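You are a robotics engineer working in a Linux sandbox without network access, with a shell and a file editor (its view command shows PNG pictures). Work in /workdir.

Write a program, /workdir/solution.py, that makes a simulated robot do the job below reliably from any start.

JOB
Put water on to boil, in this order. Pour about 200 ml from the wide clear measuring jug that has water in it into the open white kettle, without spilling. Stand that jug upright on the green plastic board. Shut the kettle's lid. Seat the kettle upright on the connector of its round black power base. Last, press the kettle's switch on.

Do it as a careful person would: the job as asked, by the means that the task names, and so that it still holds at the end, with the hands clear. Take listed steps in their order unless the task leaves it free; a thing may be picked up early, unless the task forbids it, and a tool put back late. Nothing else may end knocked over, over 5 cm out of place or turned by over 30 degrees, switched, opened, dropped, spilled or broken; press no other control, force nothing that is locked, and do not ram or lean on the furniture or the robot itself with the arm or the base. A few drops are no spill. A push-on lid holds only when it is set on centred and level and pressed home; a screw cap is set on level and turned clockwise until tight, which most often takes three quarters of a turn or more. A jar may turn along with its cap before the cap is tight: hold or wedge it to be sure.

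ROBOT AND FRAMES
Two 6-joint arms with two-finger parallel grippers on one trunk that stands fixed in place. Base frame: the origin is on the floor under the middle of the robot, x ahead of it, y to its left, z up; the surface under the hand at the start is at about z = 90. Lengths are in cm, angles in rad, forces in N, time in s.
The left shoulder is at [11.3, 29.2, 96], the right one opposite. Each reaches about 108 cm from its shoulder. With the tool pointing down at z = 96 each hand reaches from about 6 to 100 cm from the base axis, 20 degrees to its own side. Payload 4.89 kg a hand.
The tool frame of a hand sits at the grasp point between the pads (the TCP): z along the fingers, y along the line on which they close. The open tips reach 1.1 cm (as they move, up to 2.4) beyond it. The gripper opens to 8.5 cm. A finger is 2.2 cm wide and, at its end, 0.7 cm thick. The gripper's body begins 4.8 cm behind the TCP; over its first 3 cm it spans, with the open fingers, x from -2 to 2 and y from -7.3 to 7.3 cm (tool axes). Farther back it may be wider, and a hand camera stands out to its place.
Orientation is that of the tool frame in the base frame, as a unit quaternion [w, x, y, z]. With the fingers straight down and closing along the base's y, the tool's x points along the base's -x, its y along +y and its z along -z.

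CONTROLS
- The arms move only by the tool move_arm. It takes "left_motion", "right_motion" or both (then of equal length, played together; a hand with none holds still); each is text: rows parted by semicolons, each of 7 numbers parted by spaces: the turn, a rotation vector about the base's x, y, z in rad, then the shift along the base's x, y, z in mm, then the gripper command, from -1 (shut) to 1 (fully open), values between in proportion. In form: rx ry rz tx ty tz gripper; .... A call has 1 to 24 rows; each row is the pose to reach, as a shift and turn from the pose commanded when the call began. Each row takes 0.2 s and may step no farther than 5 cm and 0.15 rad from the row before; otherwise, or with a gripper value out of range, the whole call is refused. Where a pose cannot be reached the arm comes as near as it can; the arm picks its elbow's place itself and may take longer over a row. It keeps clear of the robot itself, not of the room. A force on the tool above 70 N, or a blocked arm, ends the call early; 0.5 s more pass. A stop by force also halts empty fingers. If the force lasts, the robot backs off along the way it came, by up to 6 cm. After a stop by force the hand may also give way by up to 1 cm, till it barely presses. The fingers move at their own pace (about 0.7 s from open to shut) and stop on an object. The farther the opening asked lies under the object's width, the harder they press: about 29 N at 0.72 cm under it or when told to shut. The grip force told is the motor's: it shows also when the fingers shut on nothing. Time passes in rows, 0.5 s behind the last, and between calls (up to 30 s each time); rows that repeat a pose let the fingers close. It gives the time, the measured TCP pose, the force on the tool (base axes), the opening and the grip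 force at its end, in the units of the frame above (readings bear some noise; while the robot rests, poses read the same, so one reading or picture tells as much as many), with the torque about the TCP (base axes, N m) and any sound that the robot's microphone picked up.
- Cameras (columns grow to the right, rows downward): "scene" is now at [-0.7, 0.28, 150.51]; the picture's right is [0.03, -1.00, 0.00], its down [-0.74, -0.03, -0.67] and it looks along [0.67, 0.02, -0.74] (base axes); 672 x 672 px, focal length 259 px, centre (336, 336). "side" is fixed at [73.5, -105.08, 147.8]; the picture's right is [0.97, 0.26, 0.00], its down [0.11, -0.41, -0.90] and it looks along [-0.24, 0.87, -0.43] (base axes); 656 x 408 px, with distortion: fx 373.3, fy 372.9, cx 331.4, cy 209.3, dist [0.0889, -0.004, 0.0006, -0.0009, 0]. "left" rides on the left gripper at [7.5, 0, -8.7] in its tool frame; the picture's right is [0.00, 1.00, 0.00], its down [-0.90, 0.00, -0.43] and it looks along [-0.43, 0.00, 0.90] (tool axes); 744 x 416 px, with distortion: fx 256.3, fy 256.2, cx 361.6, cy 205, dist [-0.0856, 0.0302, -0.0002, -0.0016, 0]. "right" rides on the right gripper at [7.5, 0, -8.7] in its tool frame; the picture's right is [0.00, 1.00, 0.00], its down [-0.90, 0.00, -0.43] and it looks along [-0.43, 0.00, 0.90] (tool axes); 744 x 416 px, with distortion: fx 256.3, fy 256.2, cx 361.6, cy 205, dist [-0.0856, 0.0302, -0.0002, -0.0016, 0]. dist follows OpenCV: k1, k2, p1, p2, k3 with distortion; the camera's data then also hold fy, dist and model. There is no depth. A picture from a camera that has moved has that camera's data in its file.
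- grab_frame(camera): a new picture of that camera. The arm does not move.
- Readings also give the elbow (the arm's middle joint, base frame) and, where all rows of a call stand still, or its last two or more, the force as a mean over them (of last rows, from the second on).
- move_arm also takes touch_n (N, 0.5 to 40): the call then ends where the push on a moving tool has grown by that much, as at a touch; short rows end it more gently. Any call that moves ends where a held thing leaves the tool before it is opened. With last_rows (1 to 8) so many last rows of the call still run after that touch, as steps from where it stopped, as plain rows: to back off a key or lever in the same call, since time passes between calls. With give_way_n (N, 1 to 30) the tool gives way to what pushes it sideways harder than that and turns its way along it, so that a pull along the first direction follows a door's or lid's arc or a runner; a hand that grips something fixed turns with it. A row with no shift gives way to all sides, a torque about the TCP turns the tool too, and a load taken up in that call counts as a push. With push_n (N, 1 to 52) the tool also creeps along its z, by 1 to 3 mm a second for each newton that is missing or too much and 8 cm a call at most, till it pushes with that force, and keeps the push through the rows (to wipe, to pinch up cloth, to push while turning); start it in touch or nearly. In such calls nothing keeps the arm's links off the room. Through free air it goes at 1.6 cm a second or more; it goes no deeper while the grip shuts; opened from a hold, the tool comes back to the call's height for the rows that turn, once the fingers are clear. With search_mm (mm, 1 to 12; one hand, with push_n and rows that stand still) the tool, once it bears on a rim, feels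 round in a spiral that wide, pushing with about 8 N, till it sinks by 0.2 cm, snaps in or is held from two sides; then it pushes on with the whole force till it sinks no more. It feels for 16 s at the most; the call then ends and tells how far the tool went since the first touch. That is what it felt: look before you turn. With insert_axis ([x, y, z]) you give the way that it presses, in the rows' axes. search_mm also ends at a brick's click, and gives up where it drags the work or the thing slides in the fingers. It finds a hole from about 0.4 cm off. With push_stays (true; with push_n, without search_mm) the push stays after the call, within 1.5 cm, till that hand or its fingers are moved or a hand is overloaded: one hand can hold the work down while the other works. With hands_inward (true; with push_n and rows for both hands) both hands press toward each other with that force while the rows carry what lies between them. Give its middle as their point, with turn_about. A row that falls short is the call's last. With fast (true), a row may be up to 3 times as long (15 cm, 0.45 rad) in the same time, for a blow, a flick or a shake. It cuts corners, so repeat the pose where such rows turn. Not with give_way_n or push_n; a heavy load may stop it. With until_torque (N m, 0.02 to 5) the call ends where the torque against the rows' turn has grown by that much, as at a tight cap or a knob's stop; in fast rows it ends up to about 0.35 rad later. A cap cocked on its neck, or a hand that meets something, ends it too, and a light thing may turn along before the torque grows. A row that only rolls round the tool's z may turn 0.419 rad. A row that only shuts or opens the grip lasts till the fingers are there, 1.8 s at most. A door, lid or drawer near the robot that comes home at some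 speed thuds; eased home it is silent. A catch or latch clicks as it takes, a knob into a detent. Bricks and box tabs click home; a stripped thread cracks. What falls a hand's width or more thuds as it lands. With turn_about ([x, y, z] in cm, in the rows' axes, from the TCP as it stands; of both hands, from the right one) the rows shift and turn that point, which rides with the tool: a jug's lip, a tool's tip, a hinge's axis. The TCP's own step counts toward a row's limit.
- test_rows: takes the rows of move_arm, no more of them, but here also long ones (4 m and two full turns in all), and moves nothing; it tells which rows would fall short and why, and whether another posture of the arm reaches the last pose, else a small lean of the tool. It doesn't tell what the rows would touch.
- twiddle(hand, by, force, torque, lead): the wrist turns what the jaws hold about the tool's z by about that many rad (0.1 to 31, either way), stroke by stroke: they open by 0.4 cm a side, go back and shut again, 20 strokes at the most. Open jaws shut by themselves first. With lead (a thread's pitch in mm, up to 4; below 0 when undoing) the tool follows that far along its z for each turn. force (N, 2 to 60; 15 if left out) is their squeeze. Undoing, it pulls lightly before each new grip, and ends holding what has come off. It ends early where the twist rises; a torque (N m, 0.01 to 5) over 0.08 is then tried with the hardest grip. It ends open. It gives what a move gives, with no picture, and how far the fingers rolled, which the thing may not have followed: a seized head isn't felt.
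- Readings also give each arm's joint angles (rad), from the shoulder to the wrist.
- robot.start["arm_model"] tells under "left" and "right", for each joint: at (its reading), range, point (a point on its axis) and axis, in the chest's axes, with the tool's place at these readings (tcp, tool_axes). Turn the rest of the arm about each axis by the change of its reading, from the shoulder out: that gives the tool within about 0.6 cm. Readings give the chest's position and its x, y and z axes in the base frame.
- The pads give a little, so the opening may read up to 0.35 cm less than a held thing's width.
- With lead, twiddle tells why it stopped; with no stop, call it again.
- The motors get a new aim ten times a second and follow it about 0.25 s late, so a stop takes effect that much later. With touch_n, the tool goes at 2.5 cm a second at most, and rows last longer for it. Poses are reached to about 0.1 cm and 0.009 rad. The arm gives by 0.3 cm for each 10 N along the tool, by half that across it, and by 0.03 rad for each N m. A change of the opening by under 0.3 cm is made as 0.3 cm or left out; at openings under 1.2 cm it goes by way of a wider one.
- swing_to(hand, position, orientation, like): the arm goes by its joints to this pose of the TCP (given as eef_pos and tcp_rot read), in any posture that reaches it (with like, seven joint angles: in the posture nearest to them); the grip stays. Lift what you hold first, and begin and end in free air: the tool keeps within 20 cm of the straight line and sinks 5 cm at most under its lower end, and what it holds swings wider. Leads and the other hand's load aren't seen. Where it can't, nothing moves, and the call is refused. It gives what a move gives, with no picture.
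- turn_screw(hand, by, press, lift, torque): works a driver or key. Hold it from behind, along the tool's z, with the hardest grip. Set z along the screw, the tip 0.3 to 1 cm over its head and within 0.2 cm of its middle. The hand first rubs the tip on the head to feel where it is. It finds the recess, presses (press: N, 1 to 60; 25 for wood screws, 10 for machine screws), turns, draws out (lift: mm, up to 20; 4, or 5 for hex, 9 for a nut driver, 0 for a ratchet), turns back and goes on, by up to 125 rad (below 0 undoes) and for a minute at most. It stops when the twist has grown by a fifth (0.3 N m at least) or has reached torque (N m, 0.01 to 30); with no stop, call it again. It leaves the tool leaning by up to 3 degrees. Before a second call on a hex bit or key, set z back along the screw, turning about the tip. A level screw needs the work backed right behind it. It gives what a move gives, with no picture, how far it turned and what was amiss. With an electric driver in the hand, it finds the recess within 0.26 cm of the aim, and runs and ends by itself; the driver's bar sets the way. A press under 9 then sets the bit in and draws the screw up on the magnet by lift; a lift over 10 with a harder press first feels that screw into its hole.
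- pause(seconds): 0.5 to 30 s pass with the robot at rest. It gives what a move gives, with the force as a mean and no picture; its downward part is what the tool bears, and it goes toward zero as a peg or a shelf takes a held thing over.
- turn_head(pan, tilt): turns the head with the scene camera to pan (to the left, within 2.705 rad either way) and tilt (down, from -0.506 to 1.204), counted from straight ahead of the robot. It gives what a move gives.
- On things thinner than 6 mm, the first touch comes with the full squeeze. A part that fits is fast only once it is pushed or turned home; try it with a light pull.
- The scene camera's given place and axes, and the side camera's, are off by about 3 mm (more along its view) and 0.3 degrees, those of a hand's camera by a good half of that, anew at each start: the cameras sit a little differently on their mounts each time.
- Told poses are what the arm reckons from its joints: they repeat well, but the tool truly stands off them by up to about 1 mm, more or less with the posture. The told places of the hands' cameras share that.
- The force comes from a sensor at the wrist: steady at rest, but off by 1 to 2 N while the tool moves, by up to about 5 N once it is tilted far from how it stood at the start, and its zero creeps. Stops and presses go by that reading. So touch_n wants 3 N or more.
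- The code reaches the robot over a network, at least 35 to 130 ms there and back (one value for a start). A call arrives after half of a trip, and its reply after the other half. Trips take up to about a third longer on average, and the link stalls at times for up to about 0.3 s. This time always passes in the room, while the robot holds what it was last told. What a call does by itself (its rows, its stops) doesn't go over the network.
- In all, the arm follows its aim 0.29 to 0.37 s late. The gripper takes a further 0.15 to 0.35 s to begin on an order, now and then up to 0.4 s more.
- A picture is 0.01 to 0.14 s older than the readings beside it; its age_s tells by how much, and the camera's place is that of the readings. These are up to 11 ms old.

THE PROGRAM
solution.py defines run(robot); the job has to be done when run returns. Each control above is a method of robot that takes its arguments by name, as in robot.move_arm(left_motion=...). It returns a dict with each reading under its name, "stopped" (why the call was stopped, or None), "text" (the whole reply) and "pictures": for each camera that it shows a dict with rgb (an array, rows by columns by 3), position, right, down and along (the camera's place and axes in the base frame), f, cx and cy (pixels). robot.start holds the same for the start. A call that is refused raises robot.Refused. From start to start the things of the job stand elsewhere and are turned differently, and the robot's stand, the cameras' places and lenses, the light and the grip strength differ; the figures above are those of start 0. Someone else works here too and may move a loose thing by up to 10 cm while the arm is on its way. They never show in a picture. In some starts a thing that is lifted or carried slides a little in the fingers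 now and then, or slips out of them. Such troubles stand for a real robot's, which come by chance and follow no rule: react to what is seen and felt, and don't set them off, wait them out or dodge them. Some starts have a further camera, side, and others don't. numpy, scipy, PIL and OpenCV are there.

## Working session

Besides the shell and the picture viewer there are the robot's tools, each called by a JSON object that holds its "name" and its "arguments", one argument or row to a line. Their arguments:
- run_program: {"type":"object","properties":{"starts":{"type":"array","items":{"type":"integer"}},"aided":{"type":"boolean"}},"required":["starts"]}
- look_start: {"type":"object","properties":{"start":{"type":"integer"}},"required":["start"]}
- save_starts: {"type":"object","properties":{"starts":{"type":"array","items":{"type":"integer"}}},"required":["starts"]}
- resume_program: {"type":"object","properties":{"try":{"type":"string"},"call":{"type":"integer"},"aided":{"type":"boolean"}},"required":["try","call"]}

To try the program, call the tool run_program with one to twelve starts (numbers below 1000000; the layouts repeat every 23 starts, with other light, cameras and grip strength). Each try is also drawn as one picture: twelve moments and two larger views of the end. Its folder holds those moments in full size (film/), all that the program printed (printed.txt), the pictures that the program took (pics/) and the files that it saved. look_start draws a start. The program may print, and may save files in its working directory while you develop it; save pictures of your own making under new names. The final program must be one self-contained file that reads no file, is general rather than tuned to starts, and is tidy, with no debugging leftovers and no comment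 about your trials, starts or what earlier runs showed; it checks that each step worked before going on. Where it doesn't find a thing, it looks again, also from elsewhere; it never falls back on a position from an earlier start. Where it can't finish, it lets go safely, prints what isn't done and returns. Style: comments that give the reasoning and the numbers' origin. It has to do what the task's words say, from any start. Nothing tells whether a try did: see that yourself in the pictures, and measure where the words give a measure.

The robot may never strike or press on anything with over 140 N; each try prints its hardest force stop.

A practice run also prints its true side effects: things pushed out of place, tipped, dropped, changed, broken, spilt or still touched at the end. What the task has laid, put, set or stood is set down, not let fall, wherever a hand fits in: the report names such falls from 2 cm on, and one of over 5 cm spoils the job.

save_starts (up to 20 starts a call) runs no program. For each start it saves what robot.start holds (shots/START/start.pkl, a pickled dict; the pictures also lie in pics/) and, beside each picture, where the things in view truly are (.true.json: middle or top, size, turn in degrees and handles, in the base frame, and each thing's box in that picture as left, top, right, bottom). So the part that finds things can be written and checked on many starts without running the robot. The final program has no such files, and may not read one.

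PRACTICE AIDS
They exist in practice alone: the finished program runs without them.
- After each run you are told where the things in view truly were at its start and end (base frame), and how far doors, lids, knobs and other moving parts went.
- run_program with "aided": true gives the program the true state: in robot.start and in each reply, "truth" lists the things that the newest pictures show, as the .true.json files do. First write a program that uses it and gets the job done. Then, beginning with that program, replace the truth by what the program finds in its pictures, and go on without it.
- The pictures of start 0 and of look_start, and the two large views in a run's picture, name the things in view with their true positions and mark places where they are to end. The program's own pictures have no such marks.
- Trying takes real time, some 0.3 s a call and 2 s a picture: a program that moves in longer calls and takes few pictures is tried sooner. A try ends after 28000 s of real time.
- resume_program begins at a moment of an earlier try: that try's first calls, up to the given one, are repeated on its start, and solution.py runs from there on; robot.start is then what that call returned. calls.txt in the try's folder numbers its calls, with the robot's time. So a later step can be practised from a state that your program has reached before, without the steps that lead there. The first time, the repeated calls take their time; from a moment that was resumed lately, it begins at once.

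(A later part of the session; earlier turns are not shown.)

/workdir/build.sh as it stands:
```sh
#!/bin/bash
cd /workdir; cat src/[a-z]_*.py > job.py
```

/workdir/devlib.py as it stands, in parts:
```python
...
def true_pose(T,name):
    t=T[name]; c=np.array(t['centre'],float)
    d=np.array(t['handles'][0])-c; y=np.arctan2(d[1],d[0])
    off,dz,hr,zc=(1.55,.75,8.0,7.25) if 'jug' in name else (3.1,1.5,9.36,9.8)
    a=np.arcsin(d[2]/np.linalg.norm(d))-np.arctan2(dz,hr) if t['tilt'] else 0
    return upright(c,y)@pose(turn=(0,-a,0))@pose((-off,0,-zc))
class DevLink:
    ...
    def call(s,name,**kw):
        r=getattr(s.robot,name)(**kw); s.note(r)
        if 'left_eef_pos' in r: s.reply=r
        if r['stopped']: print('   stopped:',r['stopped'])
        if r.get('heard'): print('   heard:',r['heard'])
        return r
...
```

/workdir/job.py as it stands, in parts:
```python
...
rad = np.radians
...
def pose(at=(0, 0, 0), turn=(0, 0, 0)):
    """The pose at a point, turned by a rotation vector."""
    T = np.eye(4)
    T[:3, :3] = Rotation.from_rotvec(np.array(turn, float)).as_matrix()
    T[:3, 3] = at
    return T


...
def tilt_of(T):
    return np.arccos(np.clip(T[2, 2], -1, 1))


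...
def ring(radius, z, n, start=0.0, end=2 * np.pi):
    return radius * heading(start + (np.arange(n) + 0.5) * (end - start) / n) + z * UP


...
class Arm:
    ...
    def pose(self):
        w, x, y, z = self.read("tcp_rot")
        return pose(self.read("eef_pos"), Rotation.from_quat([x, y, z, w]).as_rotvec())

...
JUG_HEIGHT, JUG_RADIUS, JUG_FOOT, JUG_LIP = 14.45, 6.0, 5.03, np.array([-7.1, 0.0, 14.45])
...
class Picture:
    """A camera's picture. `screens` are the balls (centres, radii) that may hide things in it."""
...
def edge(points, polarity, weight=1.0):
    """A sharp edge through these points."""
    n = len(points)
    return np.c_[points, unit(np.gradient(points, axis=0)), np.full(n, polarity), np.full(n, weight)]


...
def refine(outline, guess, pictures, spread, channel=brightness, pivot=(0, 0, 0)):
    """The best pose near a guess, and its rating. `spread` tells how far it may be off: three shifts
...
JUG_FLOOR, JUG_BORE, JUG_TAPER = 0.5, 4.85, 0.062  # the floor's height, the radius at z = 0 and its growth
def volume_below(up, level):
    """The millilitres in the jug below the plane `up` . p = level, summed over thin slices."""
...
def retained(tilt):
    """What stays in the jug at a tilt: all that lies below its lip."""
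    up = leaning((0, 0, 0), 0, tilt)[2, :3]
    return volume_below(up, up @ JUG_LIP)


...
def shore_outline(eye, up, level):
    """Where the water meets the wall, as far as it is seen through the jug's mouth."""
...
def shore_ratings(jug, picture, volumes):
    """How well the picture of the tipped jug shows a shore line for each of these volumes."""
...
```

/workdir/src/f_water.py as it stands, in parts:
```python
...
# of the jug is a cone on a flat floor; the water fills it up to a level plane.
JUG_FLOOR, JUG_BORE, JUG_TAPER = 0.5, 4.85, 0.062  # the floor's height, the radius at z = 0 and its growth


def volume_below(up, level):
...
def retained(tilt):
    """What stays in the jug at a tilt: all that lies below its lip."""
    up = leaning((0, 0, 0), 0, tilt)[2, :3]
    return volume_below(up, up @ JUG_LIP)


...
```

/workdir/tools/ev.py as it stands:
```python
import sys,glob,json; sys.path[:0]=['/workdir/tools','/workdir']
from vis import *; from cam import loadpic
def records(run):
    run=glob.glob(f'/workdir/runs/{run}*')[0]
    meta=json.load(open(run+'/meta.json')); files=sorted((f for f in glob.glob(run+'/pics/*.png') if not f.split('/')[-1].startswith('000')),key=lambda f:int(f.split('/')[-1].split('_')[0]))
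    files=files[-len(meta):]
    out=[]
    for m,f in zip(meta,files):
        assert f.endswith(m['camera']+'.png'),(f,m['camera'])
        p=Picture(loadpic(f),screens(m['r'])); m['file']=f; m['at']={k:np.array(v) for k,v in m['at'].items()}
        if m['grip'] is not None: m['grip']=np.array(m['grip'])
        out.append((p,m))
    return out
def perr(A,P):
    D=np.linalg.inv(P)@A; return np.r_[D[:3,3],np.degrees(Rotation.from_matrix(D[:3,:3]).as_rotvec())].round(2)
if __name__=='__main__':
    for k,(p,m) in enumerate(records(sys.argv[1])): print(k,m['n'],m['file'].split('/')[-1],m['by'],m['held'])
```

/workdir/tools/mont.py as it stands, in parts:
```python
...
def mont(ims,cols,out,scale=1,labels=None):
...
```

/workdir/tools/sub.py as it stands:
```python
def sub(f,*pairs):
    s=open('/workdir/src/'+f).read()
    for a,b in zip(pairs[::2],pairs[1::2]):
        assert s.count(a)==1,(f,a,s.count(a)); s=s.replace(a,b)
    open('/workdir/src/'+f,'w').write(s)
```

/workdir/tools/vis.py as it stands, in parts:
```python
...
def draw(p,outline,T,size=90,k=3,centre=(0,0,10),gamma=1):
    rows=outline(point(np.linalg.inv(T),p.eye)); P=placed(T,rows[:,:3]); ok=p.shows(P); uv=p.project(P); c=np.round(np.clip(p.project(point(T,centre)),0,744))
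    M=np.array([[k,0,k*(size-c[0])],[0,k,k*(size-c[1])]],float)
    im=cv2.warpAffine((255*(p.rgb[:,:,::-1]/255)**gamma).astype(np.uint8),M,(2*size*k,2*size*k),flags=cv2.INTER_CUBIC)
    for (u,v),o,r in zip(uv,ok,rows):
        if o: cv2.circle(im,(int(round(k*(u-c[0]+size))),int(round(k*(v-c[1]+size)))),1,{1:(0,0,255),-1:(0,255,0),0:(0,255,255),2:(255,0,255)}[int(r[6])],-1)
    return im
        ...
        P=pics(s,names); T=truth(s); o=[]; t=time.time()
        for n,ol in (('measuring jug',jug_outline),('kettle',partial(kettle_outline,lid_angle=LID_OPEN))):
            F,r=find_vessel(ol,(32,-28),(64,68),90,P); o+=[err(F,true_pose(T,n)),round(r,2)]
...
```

View /workdir/viz/m1.png

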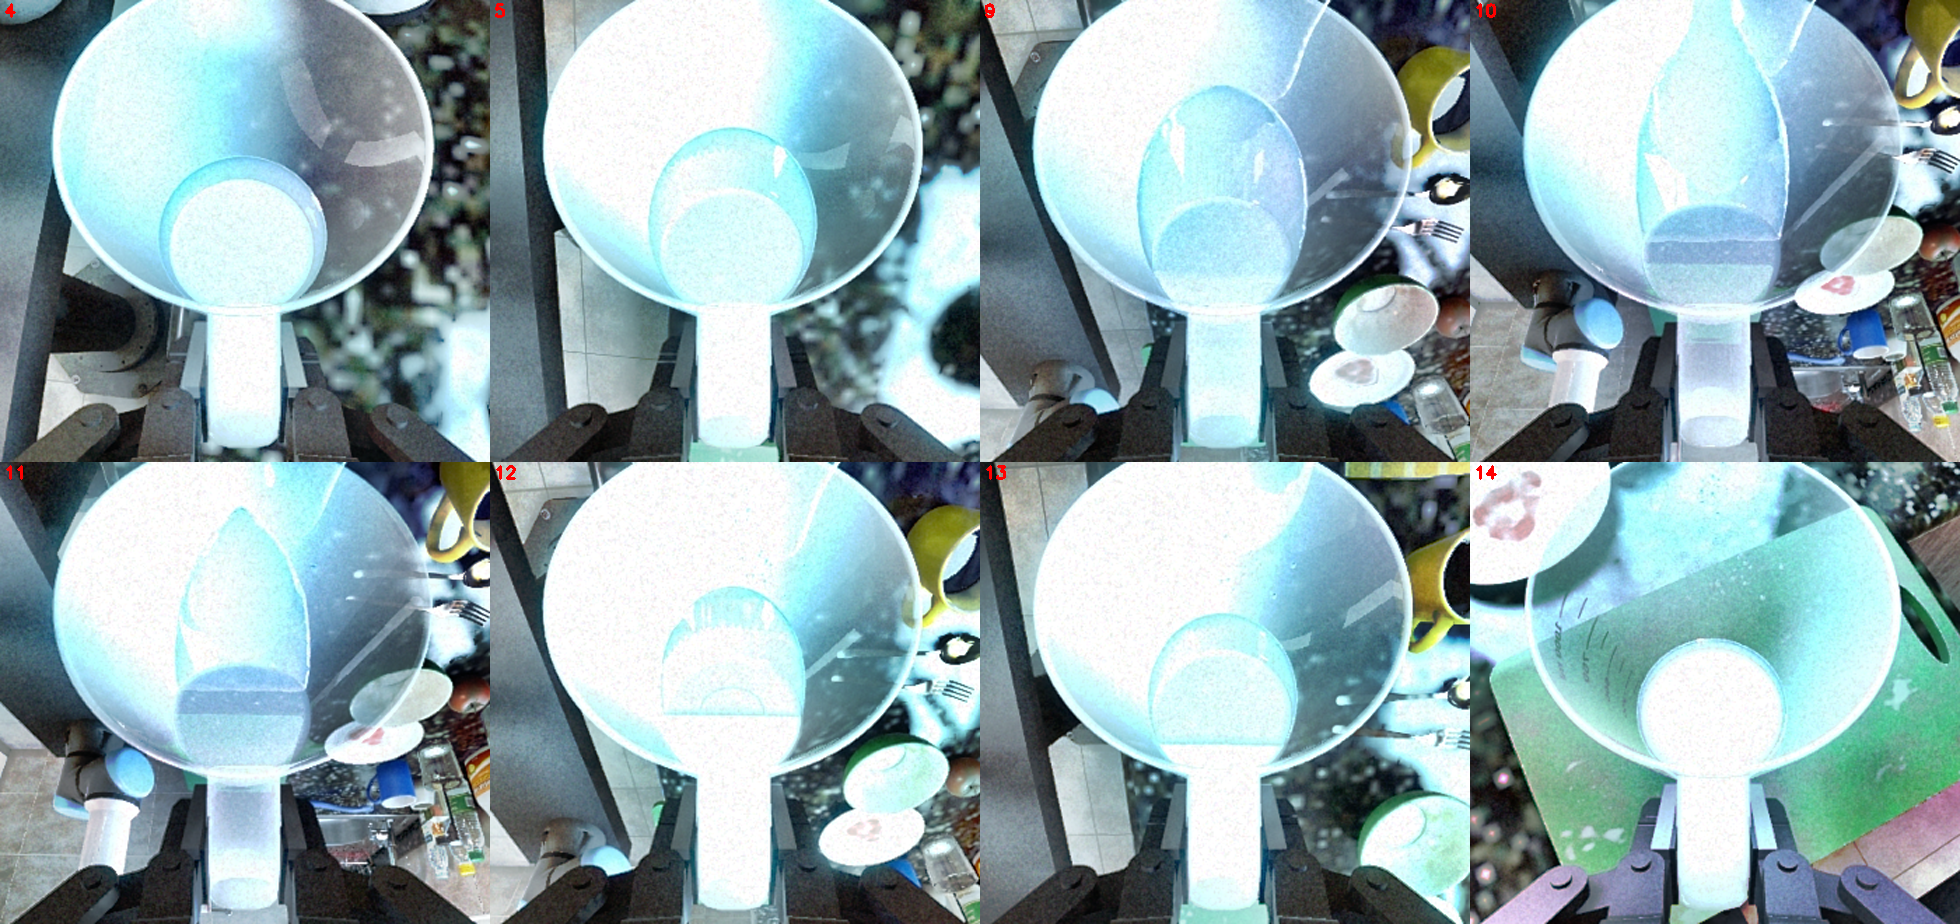

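```bash
cd /workdir; cat > /tmp/t.py <<'E'
import sys; sys.path[:0]=['/workdir/tools']
from ev import *
import job
R=records('009'); ims=[]
def held(p,m):
    w,x,y,z=m['r']['left_tcp_rot']; tool=pose(m['r']['left_eef_pos'],Rotation.from_quat([x,y,z,w]).as_rotvec())
    return refine(jug_outline,tool@np.linalg.inv(m['grip']),[p],np.array([0.3, 0.15, 0.3, 0.015, 0.04, 0.015]),pivot=m['grip'][:3,3])
for k,v in ((4,261),(5,261),(9,261),(10,100),(11,56),(12,56),(13,56),(14,56)):
    p,m=R[k]; T,r=held(p,m); up=T[2,:3]; print(k,r,np.degrees(tilt_of(T)),perr(T,true_pose(m['T'],'measuring jug')))
    L=np.linspace(-5,12,100); lev=np.interp(v,[volume_below(up,l) for l in L],L)
    x=(lev-up[2]*JUG_FLOOR)/max(up[0],1e-3)
    def ol(eye): return np.vstack([shore_outline(eye,up,lev),edge(ring(4.88,JUG_FLOOR,40),1),edge(np.linspace((x,-4,.5),(x,4,.5),9),-1)])
    q=Picture.__new__(Picture); q.__dict__=dict(p.__dict__); q.screens=(np.zeros((0,3)),np.zeros(0))
    ims.append(draw(q,ol,T,80,3,(-3.5,0,0),gamma=4))
mont(ims,4,'/workdir/viz/m1.png',1,[4,5,9,10,11,12,13,14])
E
python /tmp/t.py
```

```text
4 0.49522975397784047 0.7590971213130042 [ 0.09 -0.01 -0.14 -0.42  0.41  0.5 ]
5 0.4729986641015692 30.092182435084524 [ 0.14  0.13 -0.18  0.24  0.31  0.24]
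9 0.4819088018163305 51.02463295449635 [ 0.27  0.05 -0.28  0.15 -0.29 -0.23]
10 0.46059883416580055 68.72353816000337 [ 0.22 -0.25 -0.27 -2.44  0.17 -1.1 ]
11 0.4282112770964274 71.1734138317298 [ 0.13 -0.31 -0.24 -2.44  0.63 -0.82]
12 0.4523870205630507 51.39787332383109 [ 0.24 -0.07 -0.26 -0.97 -0.06 -0.89]
13 0.47512344190478484 29.932651576606055 [ 0.31 -0.06 -0.23 -0.47 -0.42 -0.56]
14 0.36496726489175246 0.9137644335614925 [ 0.12  0.12 -0.09 -0.3   0.15 -0.75]
```

View /workdir/viz/m1.png

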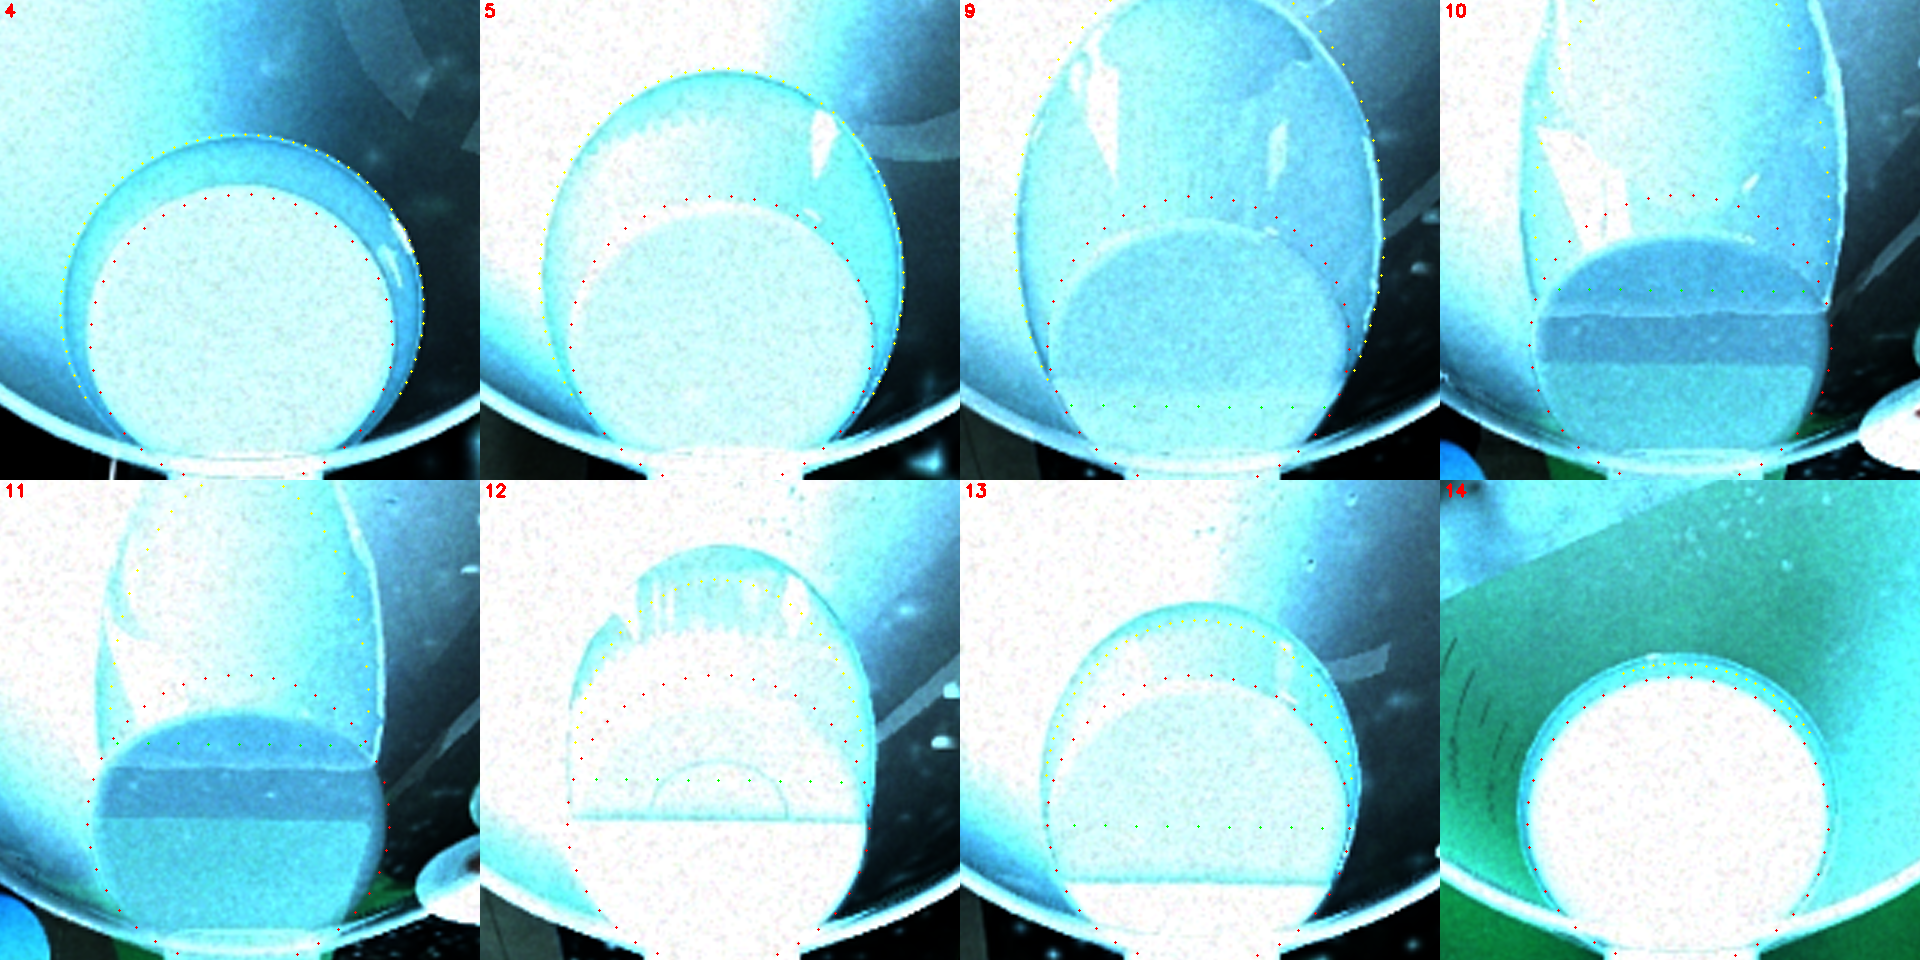

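```bash
cd /workdir; cat > /tmp/t.py <<'E'
import sys; sys.path[:0]=['/workdir/tools']
from ev import *
import job
for x in(7.1,6.8,6.5,6.3,6.0,5.8):
    job.JUG_LIP=np.array([-x,0,14.45]); print(x,[round(retained(rad(t))) for t in(55,58,61.5,65,68.9,71.8,75,80,85)])
R=records('009')
def held(p,m):
    w,x,y,z=m['r']['left_tcp_rot']; tool=pose(m['r']['left_eef_pos'],Rotation.from_quat([x,y,z,w]).as_rotvec())
    return refine(jug_outline,tool@np.linalg.inv(m['grip']),[p],np.array([0.3, 0.15, 0.3, 0.015, 0.04, 0.015]),pivot=m['grip'][:3,3])
V=np.arange(20,400,2.)
H={k:held(*R[k])[0] for k in(4,5,7,9,10,11,12,13,14)}
for bore in(4.75,4.8,4.85):
  job.JUG_BORE=bore
  for k,T in H.items():
    r=shore_ratings(T,R[k][0],V); pk=[i for i in range(1,len(V)-1) if r[i]>r[i-1] and r[i]>=r[i+1]]; pk.sort(key=lambda i:-r[i])
    print(bore,k,[(int(V[i]),round(float(r[i]),2)) for i in pk[:4]])
E
python /tmp/t.py
```

```text
7.1 [341, 275, 205, 144, 87, 52, 23, 0, 0]
6.8 [372, 305, 234, 170, 108, 70, 35, 3, 0]
6.5 [405, 337, 264, 197, 132, 90, 51, 9, 0]
6.3 [428, 360, 285, 217, 150, 106, 64, 16, 0]
6.0 [462, 394, 319, 249, 179, 132, 87, 30, 0]
5.8 [486, 418, 342, 271, 200, 151, 104, 43, 3]
4.75 4 [(264, 0.37), (56, 0.26), (62, 0.25), (164, 0.09)]
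4.75 5 [(264, 0.32), (162, 0.07), (230, 0.07), (150, 0.07)]
4.75 7 [(266, 0.31), (164, 0.07), (160, 0.07), (154, 0.06)]
4.75 9 [(256, 0.28), (302, 0.1), (198, 0.06), (186, 0.06)]
4.75 10 [(160, 0.19), (136, 0.07), (312, 0.05), (122, 0.05)]
4.75 11 [(102, 0.13), (84, 0.05), (78, 0.04), (368, 0.03)]
4.75 12 [(108, 0.21), (136, 0.06), (72, 0.05), (278, 0.03)]
4.75 13 [(112, 0.32), (148, 0.09), (80, 0.09), (160, 0.07)]
4.75 14 [(116, 0.35), (62, 0.13), (70, 0.13), (390, 0.02)]
4.8 4 [(262, 0.39), (64, 0.16), (56, 0.14), (214, 0.09)]
4.8 5 [(260, 0.35), (154, 0.06), (166, 0.06), (146, 0.06)]
4.8 7 [(262, 0.34), (304, 0.11), (164, 0.05), (156, 0.05)]
4.8 9 [(252, 0.3), (180, 0.05), (194, 0.05), (310, 0.05)]
4.8 10 [(156, 0.2), (136, 0.07), (122, 0.05), (314, 0.05)]
4.8 11 [(100, 0.14), (300, 0.04), (342, 0.03), (374, 0.03)]
4.8 12 [(106, 0.22), (70, 0.05), (140, 0.03), (286, 0.02)]
4.8 13 [(106, 0.33), (78, 0.09), (140, 0.08), (152, 0.05)]
4.8 14 [(112, 0.35), (64, 0.12), (58, 0.09), (356, 0.03)]
4.85 4 [(258, 0.4), (214, 0.11), (66, 0.09), (158, 0.08)]
4.85 5 [(256, 0.37), (296, 0.09), (144, 0.05), (158, 0.05)]
4.85 7 [(258, 0.35), (156, 0.04), (148, 0.04), (166, 0.04)]
4.85 9 [(248, 0.32), (292, 0.06), (178, 0.05), (188, 0.05)]
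4.85 10 [(154, 0.21), (138, 0.07), (122, 0.05), (314, 0.05)]
4.85 11 [(100, 0.14), (96, 0.13), (302, 0.05), (344, 0.04)]
4.85 12 [(104, 0.22), (124, 0.05), (68, 0.05), (270, 0.02)]
4.85 13 [(102, 0.34), (76, 0.1), (144, 0.04), (156, 0.02)]
4.85 14 [(108, 0.36), (58, 0.09), (350, 0.03), (390, 0.02)]
```

```bash
cd /workdir; python - <<'E'
import sys; sys.path[:0]=['tools']
from sub import sub
sub('f_water.py','''"""What stays in the jug at a tilt: all that lies below its lip."""''','''"""What stays in the jug at a tilt: all that lies below the crest of its spout."""''','up @ JUG_LIP','up @ JUG_CREST',
'and its growth\n','and its growth\nJUG_CREST = np.array([-6.35, 0.0, JUG_HEIGHT])  # the flow ends when the water is level with this point\n')
E
./build.sh
```

```text
(no output)
```

{"name": "run_program", "arguments": {
  "starts": [0,1,2,3],
  "aided": true
}}

```text
start 0: the program ran to its end; ended at 224 s after 90 calls; force stops 0; side effects: none; picture: runs/010_start0/film.png
truly, at the start (base frame, cm): measuring jug middle [39.3, 2.1, 97.2], turned -85.0 degrees; kettle middle [47.4, 36.9, 99.8], turned 110.0 degrees; plastic board middle [44.0, -36.7, 90.5], turned -93.0 degrees; kettle lid middle [46.6, 38.9, 115.6], turned to 81.8 degrees (shut 0.0, open 82.0); kettle base middle [98.9, 17.9, 91.1], turned 24.0 degrees; kettle switch middle [55.6, 42.4, 92.2], turned to 0.0 degrees (shut 0.0, open 14.0)
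truly, at the end (base frame, cm): measuring jug middle [42.9, -31.8, 98.3], turned 150.0 degrees; kettle middle [96.0, 15.8, 101.4], turned -150.0 degrees; plastic board middle [44.0, -36.7, 90.5], turned -93.0 degrees; kettle lid middle [98.5, 17.2, 111.5], turned to -0.0 degrees (shut 0.0, open 82.0); kettle base middle [98.9, 17.9, 91.1], turned 24.0 degrees; kettle switch middle [89.2, 22.9, 92.9], turned to 14.0 degrees (shut 0.0, open 14.0)
truly, parts that move: kettle lid turns from 0 (shut) to 82 (open) degrees: 81.8 at the start, -0 to 81.8 on the way, -0 at the end; kettle switch turns from 0 (shut) to 14 (open) degrees: 0 at the start, 0 to 14 on the way, 14 at the end; dial turns from 0 (shut) to 355 (open) degrees: 0 at the start, 0 to 0 on the way, 0 at the end; top drawer slides from 0 (shut) to 420 (open) mm: 0 at the start, 0 to 0 on the way, 0 at the end; kitchen scale tare button slides from 0 (shut) to 2 (open) mm: -0 at the start, -0 to -0 on the way, -0 at the end; blender speed dial turns from 0 (shut) to 120 (open) degrees: 0 at the start, 0 to 0 on the way, 0 at the end
 0.06  0.  ] [ 0.    0.   -0.35] true [48.46 33.99 90.  ] tilt 0.0/0
[70] t=175.6 hold the kettle err [-0.33 -0.01 -0.11] [0.09 0.66 0.21] true [48.36 34.05 92.74] tilt 1.1/1 grip [ 8.31  0.04 17.15] 60.3 2.32 28.9
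[73] t=185.2 hold the kettle err [-0.14 -0.08 -0.2 ] [-0.29 -0.13 -0.22] true [97.32 16.67 94.19] tilt 4.4/5 grip [ 8.3   0.04 17.34] 55.2 2.32 28.9
   [75] t=191.9 stopped in row 19 (left hand): the force on the tool changed by as much as was asked; the commanded pose now lies on the row's line, as far along as the tool got [] [91.58, 13.21, 108.73] [0.6, 2.2, -8.3]
[75] t=191.9 lowered -0.44 err [-0.21  0.02 -0.14] [ 0.03  0.43 -0.21] true [98.68 17.36 91.6 ] tilt 0.0/0 [0.6, 2.2, -8.3]
[79] t=196.1   search the kettle 1 [98.55 17.38 91.9 ] -149 rated 0.4
[79] t=196.1 sight the kettle True err [ 0.1  -0.09  0.3 ] [0.   0.   0.41] true [98.68 17.36 91.6 ] tilt 0.0/0
[79] t=196.1 ===== press_switch
   [86] t=215.5 None ['heard: click'] [87.65, 22.32, 95.41] [0.3, 2.5, 7.5]
............................................................................................................................................................................................................................................................................................................................................................................................................................................................................................................................................................................................................................................................................................................................................................................................................................................................................................................................................................................................................................................................................................................................................................................................................................................................................................................................................................................................................................................................................................................................................................

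start 1: the program ran to its end; ended at 222 s after 90 calls; force stops 0; side effects: none; picture: runs/010_start1/film.png
truly, at the start (base frame, cm): measuring jug middle [42.9, 1.3, 97.2], turned -33.0 degrees; kettle middle [47.7, 24.7, 99.8], turned 94.0 degrees; plastic board middle [44.3, -34.1, 90.5], turned -91.0 degrees; kettle lid middle [47.5, 26.9, 115.6], turned to 81.8 degrees (shut 0.0, open 82.0); kettle base middle [97.3, 11.8, 91.1], turned -172.0 degrees; kettle switch middle [57.2, 27.8, 92.2], turned to 0.0 degrees (shut 0.0, open 14.0)
truly, at the end (base frame, cm): measuring jug middle [42.5, -29.6, 98.3], turned 151.0 degrees; kettle middle [94.7, 10.7, 101.4], turned -150.0 degrees; plastic board middle [44.3, -34.1, 90.5], turned -91.0 degrees; kettle lid middle [97.1, 12.1, 111.5], turned to -0.0 degrees (shut 0.0, open 82.0); kettle base middle [97.3, 11.8, 91.1], turned -172.0 degrees; kettle switch middle [87.8, 17.8, 92.9], turned to 14.0 degrees (shut 0.0, open 14.0)
truly, parts that move: kettle lid turns from 0 (shut) to 82 (open) degrees: 81.8 at the start, -0 to 81.8 on the way, -0 at the end; kettle switch turns from 0 (shut) to 14 (open) degrees: 0 at the start, 0 to 14 on the way, 14 at the end; top drawer slides from 0 (shut) to 420 (open) mm: 0 at the start, 0 to 0 on the way, 0 at the end; dial turns from 0 (shut) to 355 (open) degrees: 0 at the start, 0 to 0 on the way, 0 at the end; blender speed dial turns from 0 (shut) to 120 (open) degrees: 0 at the start, 0 to 0 on the way, 0 at the end; blender drive turns from 0 (shut) to 180 (open) degrees: 0 at the start, 0 to 0 on the way, 0 at the end
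24 0.  ] [ 0.    0.   -0.08] true [47.9  21.61 90.  ] tilt 0.0/0
[70] t=174.9 hold the kettle err [ 0.02  0.08 -0.31] [-0.4  -0.23  0.16] true [47.61 23.69 92.12] tilt 6.2/6 grip [ 8.22 -0.14 17.26] 54.0 2.31 44.3
[73] t=185.4 hold the kettle err [ 0.2   0.11 -0.25] [-0.35  0.27 -0.3 ] true [97.08 12.36 95.1 ] tilt 0.0/1 grip [ 7.9  -0.15 17.29] 54.1 2.31 44.7
   [75] t=192.0 stopped in row 20 (left hand): the force on the tool changed by as much as was asked; the commanded pose now lies on the row's line, as far along as the tool got [] [90.23, 8.25, 108.62] [-0.2, -3.2, -6.7]
[75] t=192.0 lowered -0.53 err [ 0.18  0.25 -0.23] [ 0.17  0.28 -0.21] true [97.28 12.36 91.6 ] tilt 0.0/0 [-0.2, -3.2, -6.7]
[79] t=196.2   search the kettle 1 [97.13 11.92 91.9 ] -150 rated 0.39
[79] t=196.2 sight the kettle True err [0.38 0.14 0.3 ] [0.   0.   0.35] true [97.4  12.23 91.6 ] tilt 0.0/0
[79] t=196.2 ===== press_switch
   [86] t=214.3 None ['heard: click'] [86.5, 17.63, 95.43] [0.6, -0.7, 6.6]
.........................................................................................................................................................................................................................................................................................................................................................................................................................................................................................................................................................................................................................................................................................................................................................................................................................................................................................................................................................................................................................................................................................................................................................................................................................................................................................................................................................................................................................................................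...................................................................................................

start 2: the program ran to its end; ended at 255 s after 95 calls; force stops 0; side effects: none; picture: runs/010_start2/film.png
truly, at the start (base frame, cm): measuring jug middle [39.9, 8.7, 97.2], turned -150.0 degrees; kettle middle [44.3, 38.0, 99.8], turned -97.0 degrees; plastic board middle [43.8, -36.0, 90.5], turned -90.0 degrees; kettle lid middle [44.1, 35.8, 115.6], turned to 81.8 degrees (shut 0.0, open 82.0); kettle base middle [93.6, 4.2, 91.1], turned 86.0 degrees; kettle switch middle [34.4, 36.9, 92.2], turned to 0.0 degrees (shut 0.0, open 14.0)
truly, at the end (base frame, cm): measuring jug middle [43.4, -34.7, 98.3], turned 105.0 degrees; kettle middle [90.8, 3.3, 101.4], turned -171.0 degrees; plastic board middle [43.8, -36.0, 90.5], turned -90.0 degrees; kettle lid middle [93.5, 3.7, 111.5], turned to -0.0 degrees (shut 0.0, open 82.0); kettle base middle [93.6, 4.2, 91.1], turned 86.0 degrees; kettle switch middle [87.0, 12.4, 92.9], turned to 13.3 degrees (shut 0.0, open 14.0)
truly, parts that move: kettle lid turns from 0 (shut) to 82 (open) degrees: 81.8 at the start, -0 to 81.8 on the way, -0 at the end; kettle switch turns from 0 (shut) to 14 (open) degrees: 0 at the start, 0 to 14 on the way, 13.3 at the end; dial turns from 0 (shut) to 355 (open) degrees: 0 at the start, 0 to 0 on the way, 0 at the end; blender speed dial turns from 0 (shut) to 120 (open) degrees: 0 at the start, 0 to 0 on the way, 0 at the end; kitchen scale tare button slides from 0 (shut) to 2 (open) mm: -0 at the start, -0 to -0 on the way, -0 at the end; top drawer slides from 0 (shut) to 420 (open) mm: 0 at the start, 0 to 0 on the way, 0 at the end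; second drawer slides from 0 (shut) to 420 (open) mm: 0 at the start, 0 to 0 on the way, 0 at the end; spray bottle trigger turns from 0 (shut) to 20 (open) degrees: -0 at the start, -0 to -0 on the way, -0 at the end
8  0.  ] [ 0.    0.   -0.23] true [44.7  41.07 90.  ] tilt 0.0/0
[75] t=204.9 hold the kettle err [-0.58 -0.28  0.69] [-0.03  2.29  0.12] true [44.28 39.52 92.05] tilt 5.5/5 grip [ 8.08  0.26 16.86] 56.7 2.31 34.5
[78] t=215.3 hold the kettle err [ 0.11 -0.15  0.04] [-0.47  0.25 -0.46] true [92.73  3.69 94.27] tilt 2.5/2 grip [ 8.02  0.14 17.13] 54.5 2.31 34.3
   [80] t=222.6 stopped in row 17 (left hand): the force on the tool changed by as much as was asked; the commanded pose now lies on the row's line, as far along as the tool got [] [85.61, 2.38, 108.73] [1.7, 1.5, -8.2]
[80] t=222.6 lowered -0.3 err [ 0.15 -0.14 -0.  ] [ 0.26 -0.02  0.57] true [93.66  3.7  91.6 ] tilt 0.0/0 [1.7, 1.5, -8.2]
[84] t=227.6   search the kettle 1 [93.45  3.84 91.9 ] -171 rated 0.38
[84] t=227.6 sight the kettle True err [ 0.3  -0.06  0.3 ] [ 0.    0.   -0.41] true [93.75  3.83 91.6 ] tilt 0.0/0
[84] t=227.6 ===== press_switch
   [91] t=246.5 None ['heard: click'] [85.5, 12.87, 95.43] [0.5, 1.2, 6.0]
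............................................................................................................................................................................................................................................................................................................................................................................................................................................................................................................................................................................................................................................................................................................................................................................................................................................................................................................................................................................................................................................................................................................................................................................................................................................................................................................................................................................................................................................................................................................................................................

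start 3: the program ran to its end; ended at 191 s after 74 calls; force stops 0; side effects: kettle tipped; kettle base was pushed out of place; mug was pushed out of place; spoon used was pushed out of place; kettle is still touched; picture: runs/010_start3/film.png
truly, at the start (base frame, cm): measuring jug middle [49.2, 14.1, 97.2], turned -67.0 degrees; kettle middle [47.4, 53.6, 99.8], turned 67.0 degrees; plastic board middle [50.2, -29.0, 90.5], turned -90.0 degrees; kettle lid middle [48.2, 55.6, 115.6], turned to 81.8 degrees (shut 0.0, open 82.0); kettle base middle [98.6, 11.1, 91.1], turned 163.0 degrees; kettle switch middle [57.3, 52.1, 92.2], turned to 0.0 degrees (shut 0.0, open 14.0)
truly, at the end (base frame, cm): measuring jug middle [49.0, -28.6, 98.3], turned 166.0 degrees; kettle middle [85.1, 8.3, 108.1], turned -121.0 degrees; plastic board middle [50.2, -29.0, 90.5], turned -90.0 degrees; kettle lid middle [95.1, 11.1, 109.2], turned to -0.0 degrees (shut 0.0, open 82.0); kettle base middle [104.0, 8.9, 91.1], turned 160.0 degrees; kettle switch middle [74.7, 14.6, 110.8], turned to -0.0 degrees (shut 0.0, open 14.0); mug of coffee middle [92.7, 11.5, 94.7], turned -72.0 degrees; tomato middle [89.4, -5.2, 92.6]; greasy spoon middle [79.5, 12.7, 90.9], turned -16.0 degrees; kettle base cord middle [108.2, 15.1, 96.0]; used fork middle [74.9, 10.1, 91.1], turned -13.0 degrees; porridge bowl middle [75.0, -2.1, 93.5], turned -90.0 degrees; water jug middle [103.0, -14.0, 100.5], turned -70.0 degrees; kettle base plug middle [113.8, 27.0, 110.0], turned -90.0 degrees; dial middle [86.0, 31.0, 94.8], turned to 0.0 degrees (shut 0.0, open 355.0); kitchen timer middle [86.0, 31.0, 91.7], turned -90.0 degrees
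truly, parts that move: kettle lid turns from 0 (shut) to 82 (open) degrees: 81.8 at the start, -0 to 81.8 on the way, -0 at the end; kettle switch turns from 0 (shut) to 14 (open) degrees: 0 at the start, 0 to 0 on the way, -0 at the end; dial turns from 0 (shut) to 355 (open) degrees: 0 at the start, 0 to 0 on the way, 0 at the end; top drawer slides from 0 (shut) to 420 (open) mm: 0 at the start, 0 to 0 on the way, 0 at the end; kitchen scale tare button slides from 0 (shut) to 2 (open) mm: -0 at the start, -0 to -0 on the way, -0 at the end; blender speed dial turns from 0 (shut) to 120 (open) degrees: 0 at the start, 0 to 0 on the way, 0 at the end
5 11.11 90.  ] 0 rated 0.26
[63] t=160.3   search the kettle 2 [45.97 50.64 90.  ] 70 rated 0.37
[63] t=160.3 sight the kettle True err [-0.19  0.15  0.  ] [0.   0.   3.53] true [46.17 50.75 90.  ] tilt 0.0/0
[63] t=160.3 take left the kettle 60 cam -1.0
[66] t=167.9   search the kettle 1 [46.39 50.76 90.  ] 67 rated 0.48
[66] t=167.9 sight the kettle True err [ 0.09 -0.19  0.  ] [0.   0.   0.36] true [46.17 50.75 90.  ] tilt 0.0/0
[72] t=179.1 hold the kettle err [ 0.05 -0.05  0.06] [ 0.39  0.73 -0.16] true [47.3  52.83 92.08] tilt 7.4/7 grip [ 7.91  0.16 16.95] 53.4 2.31 21.1
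Traceback (most recent call last):
  File "/workdir/devjob.py", line 49, in run
    j.say('=====',step.__name__); step()
                                  ~~~~^^
  File "/workdir/job.py", line 1272, in seat_kettle
    self.carry(route)
    ~~~~~~~~~~^^^^^^^
  File "/workdir/job.py", line 1090, in carry
    raise Upset(f"{vessel.name} slipped out of the fingers")
job.Upset: the kettle slipped out of the fingers
............................................................................................................................................................................................................................................................................................................................................................................................................................................................................................................................................................................................................................................................................................................................................................................................................................................................................................................................................................................................................................................................................................................................................................................................................................................................................................................................................................................................................................................................................................................................................................
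```

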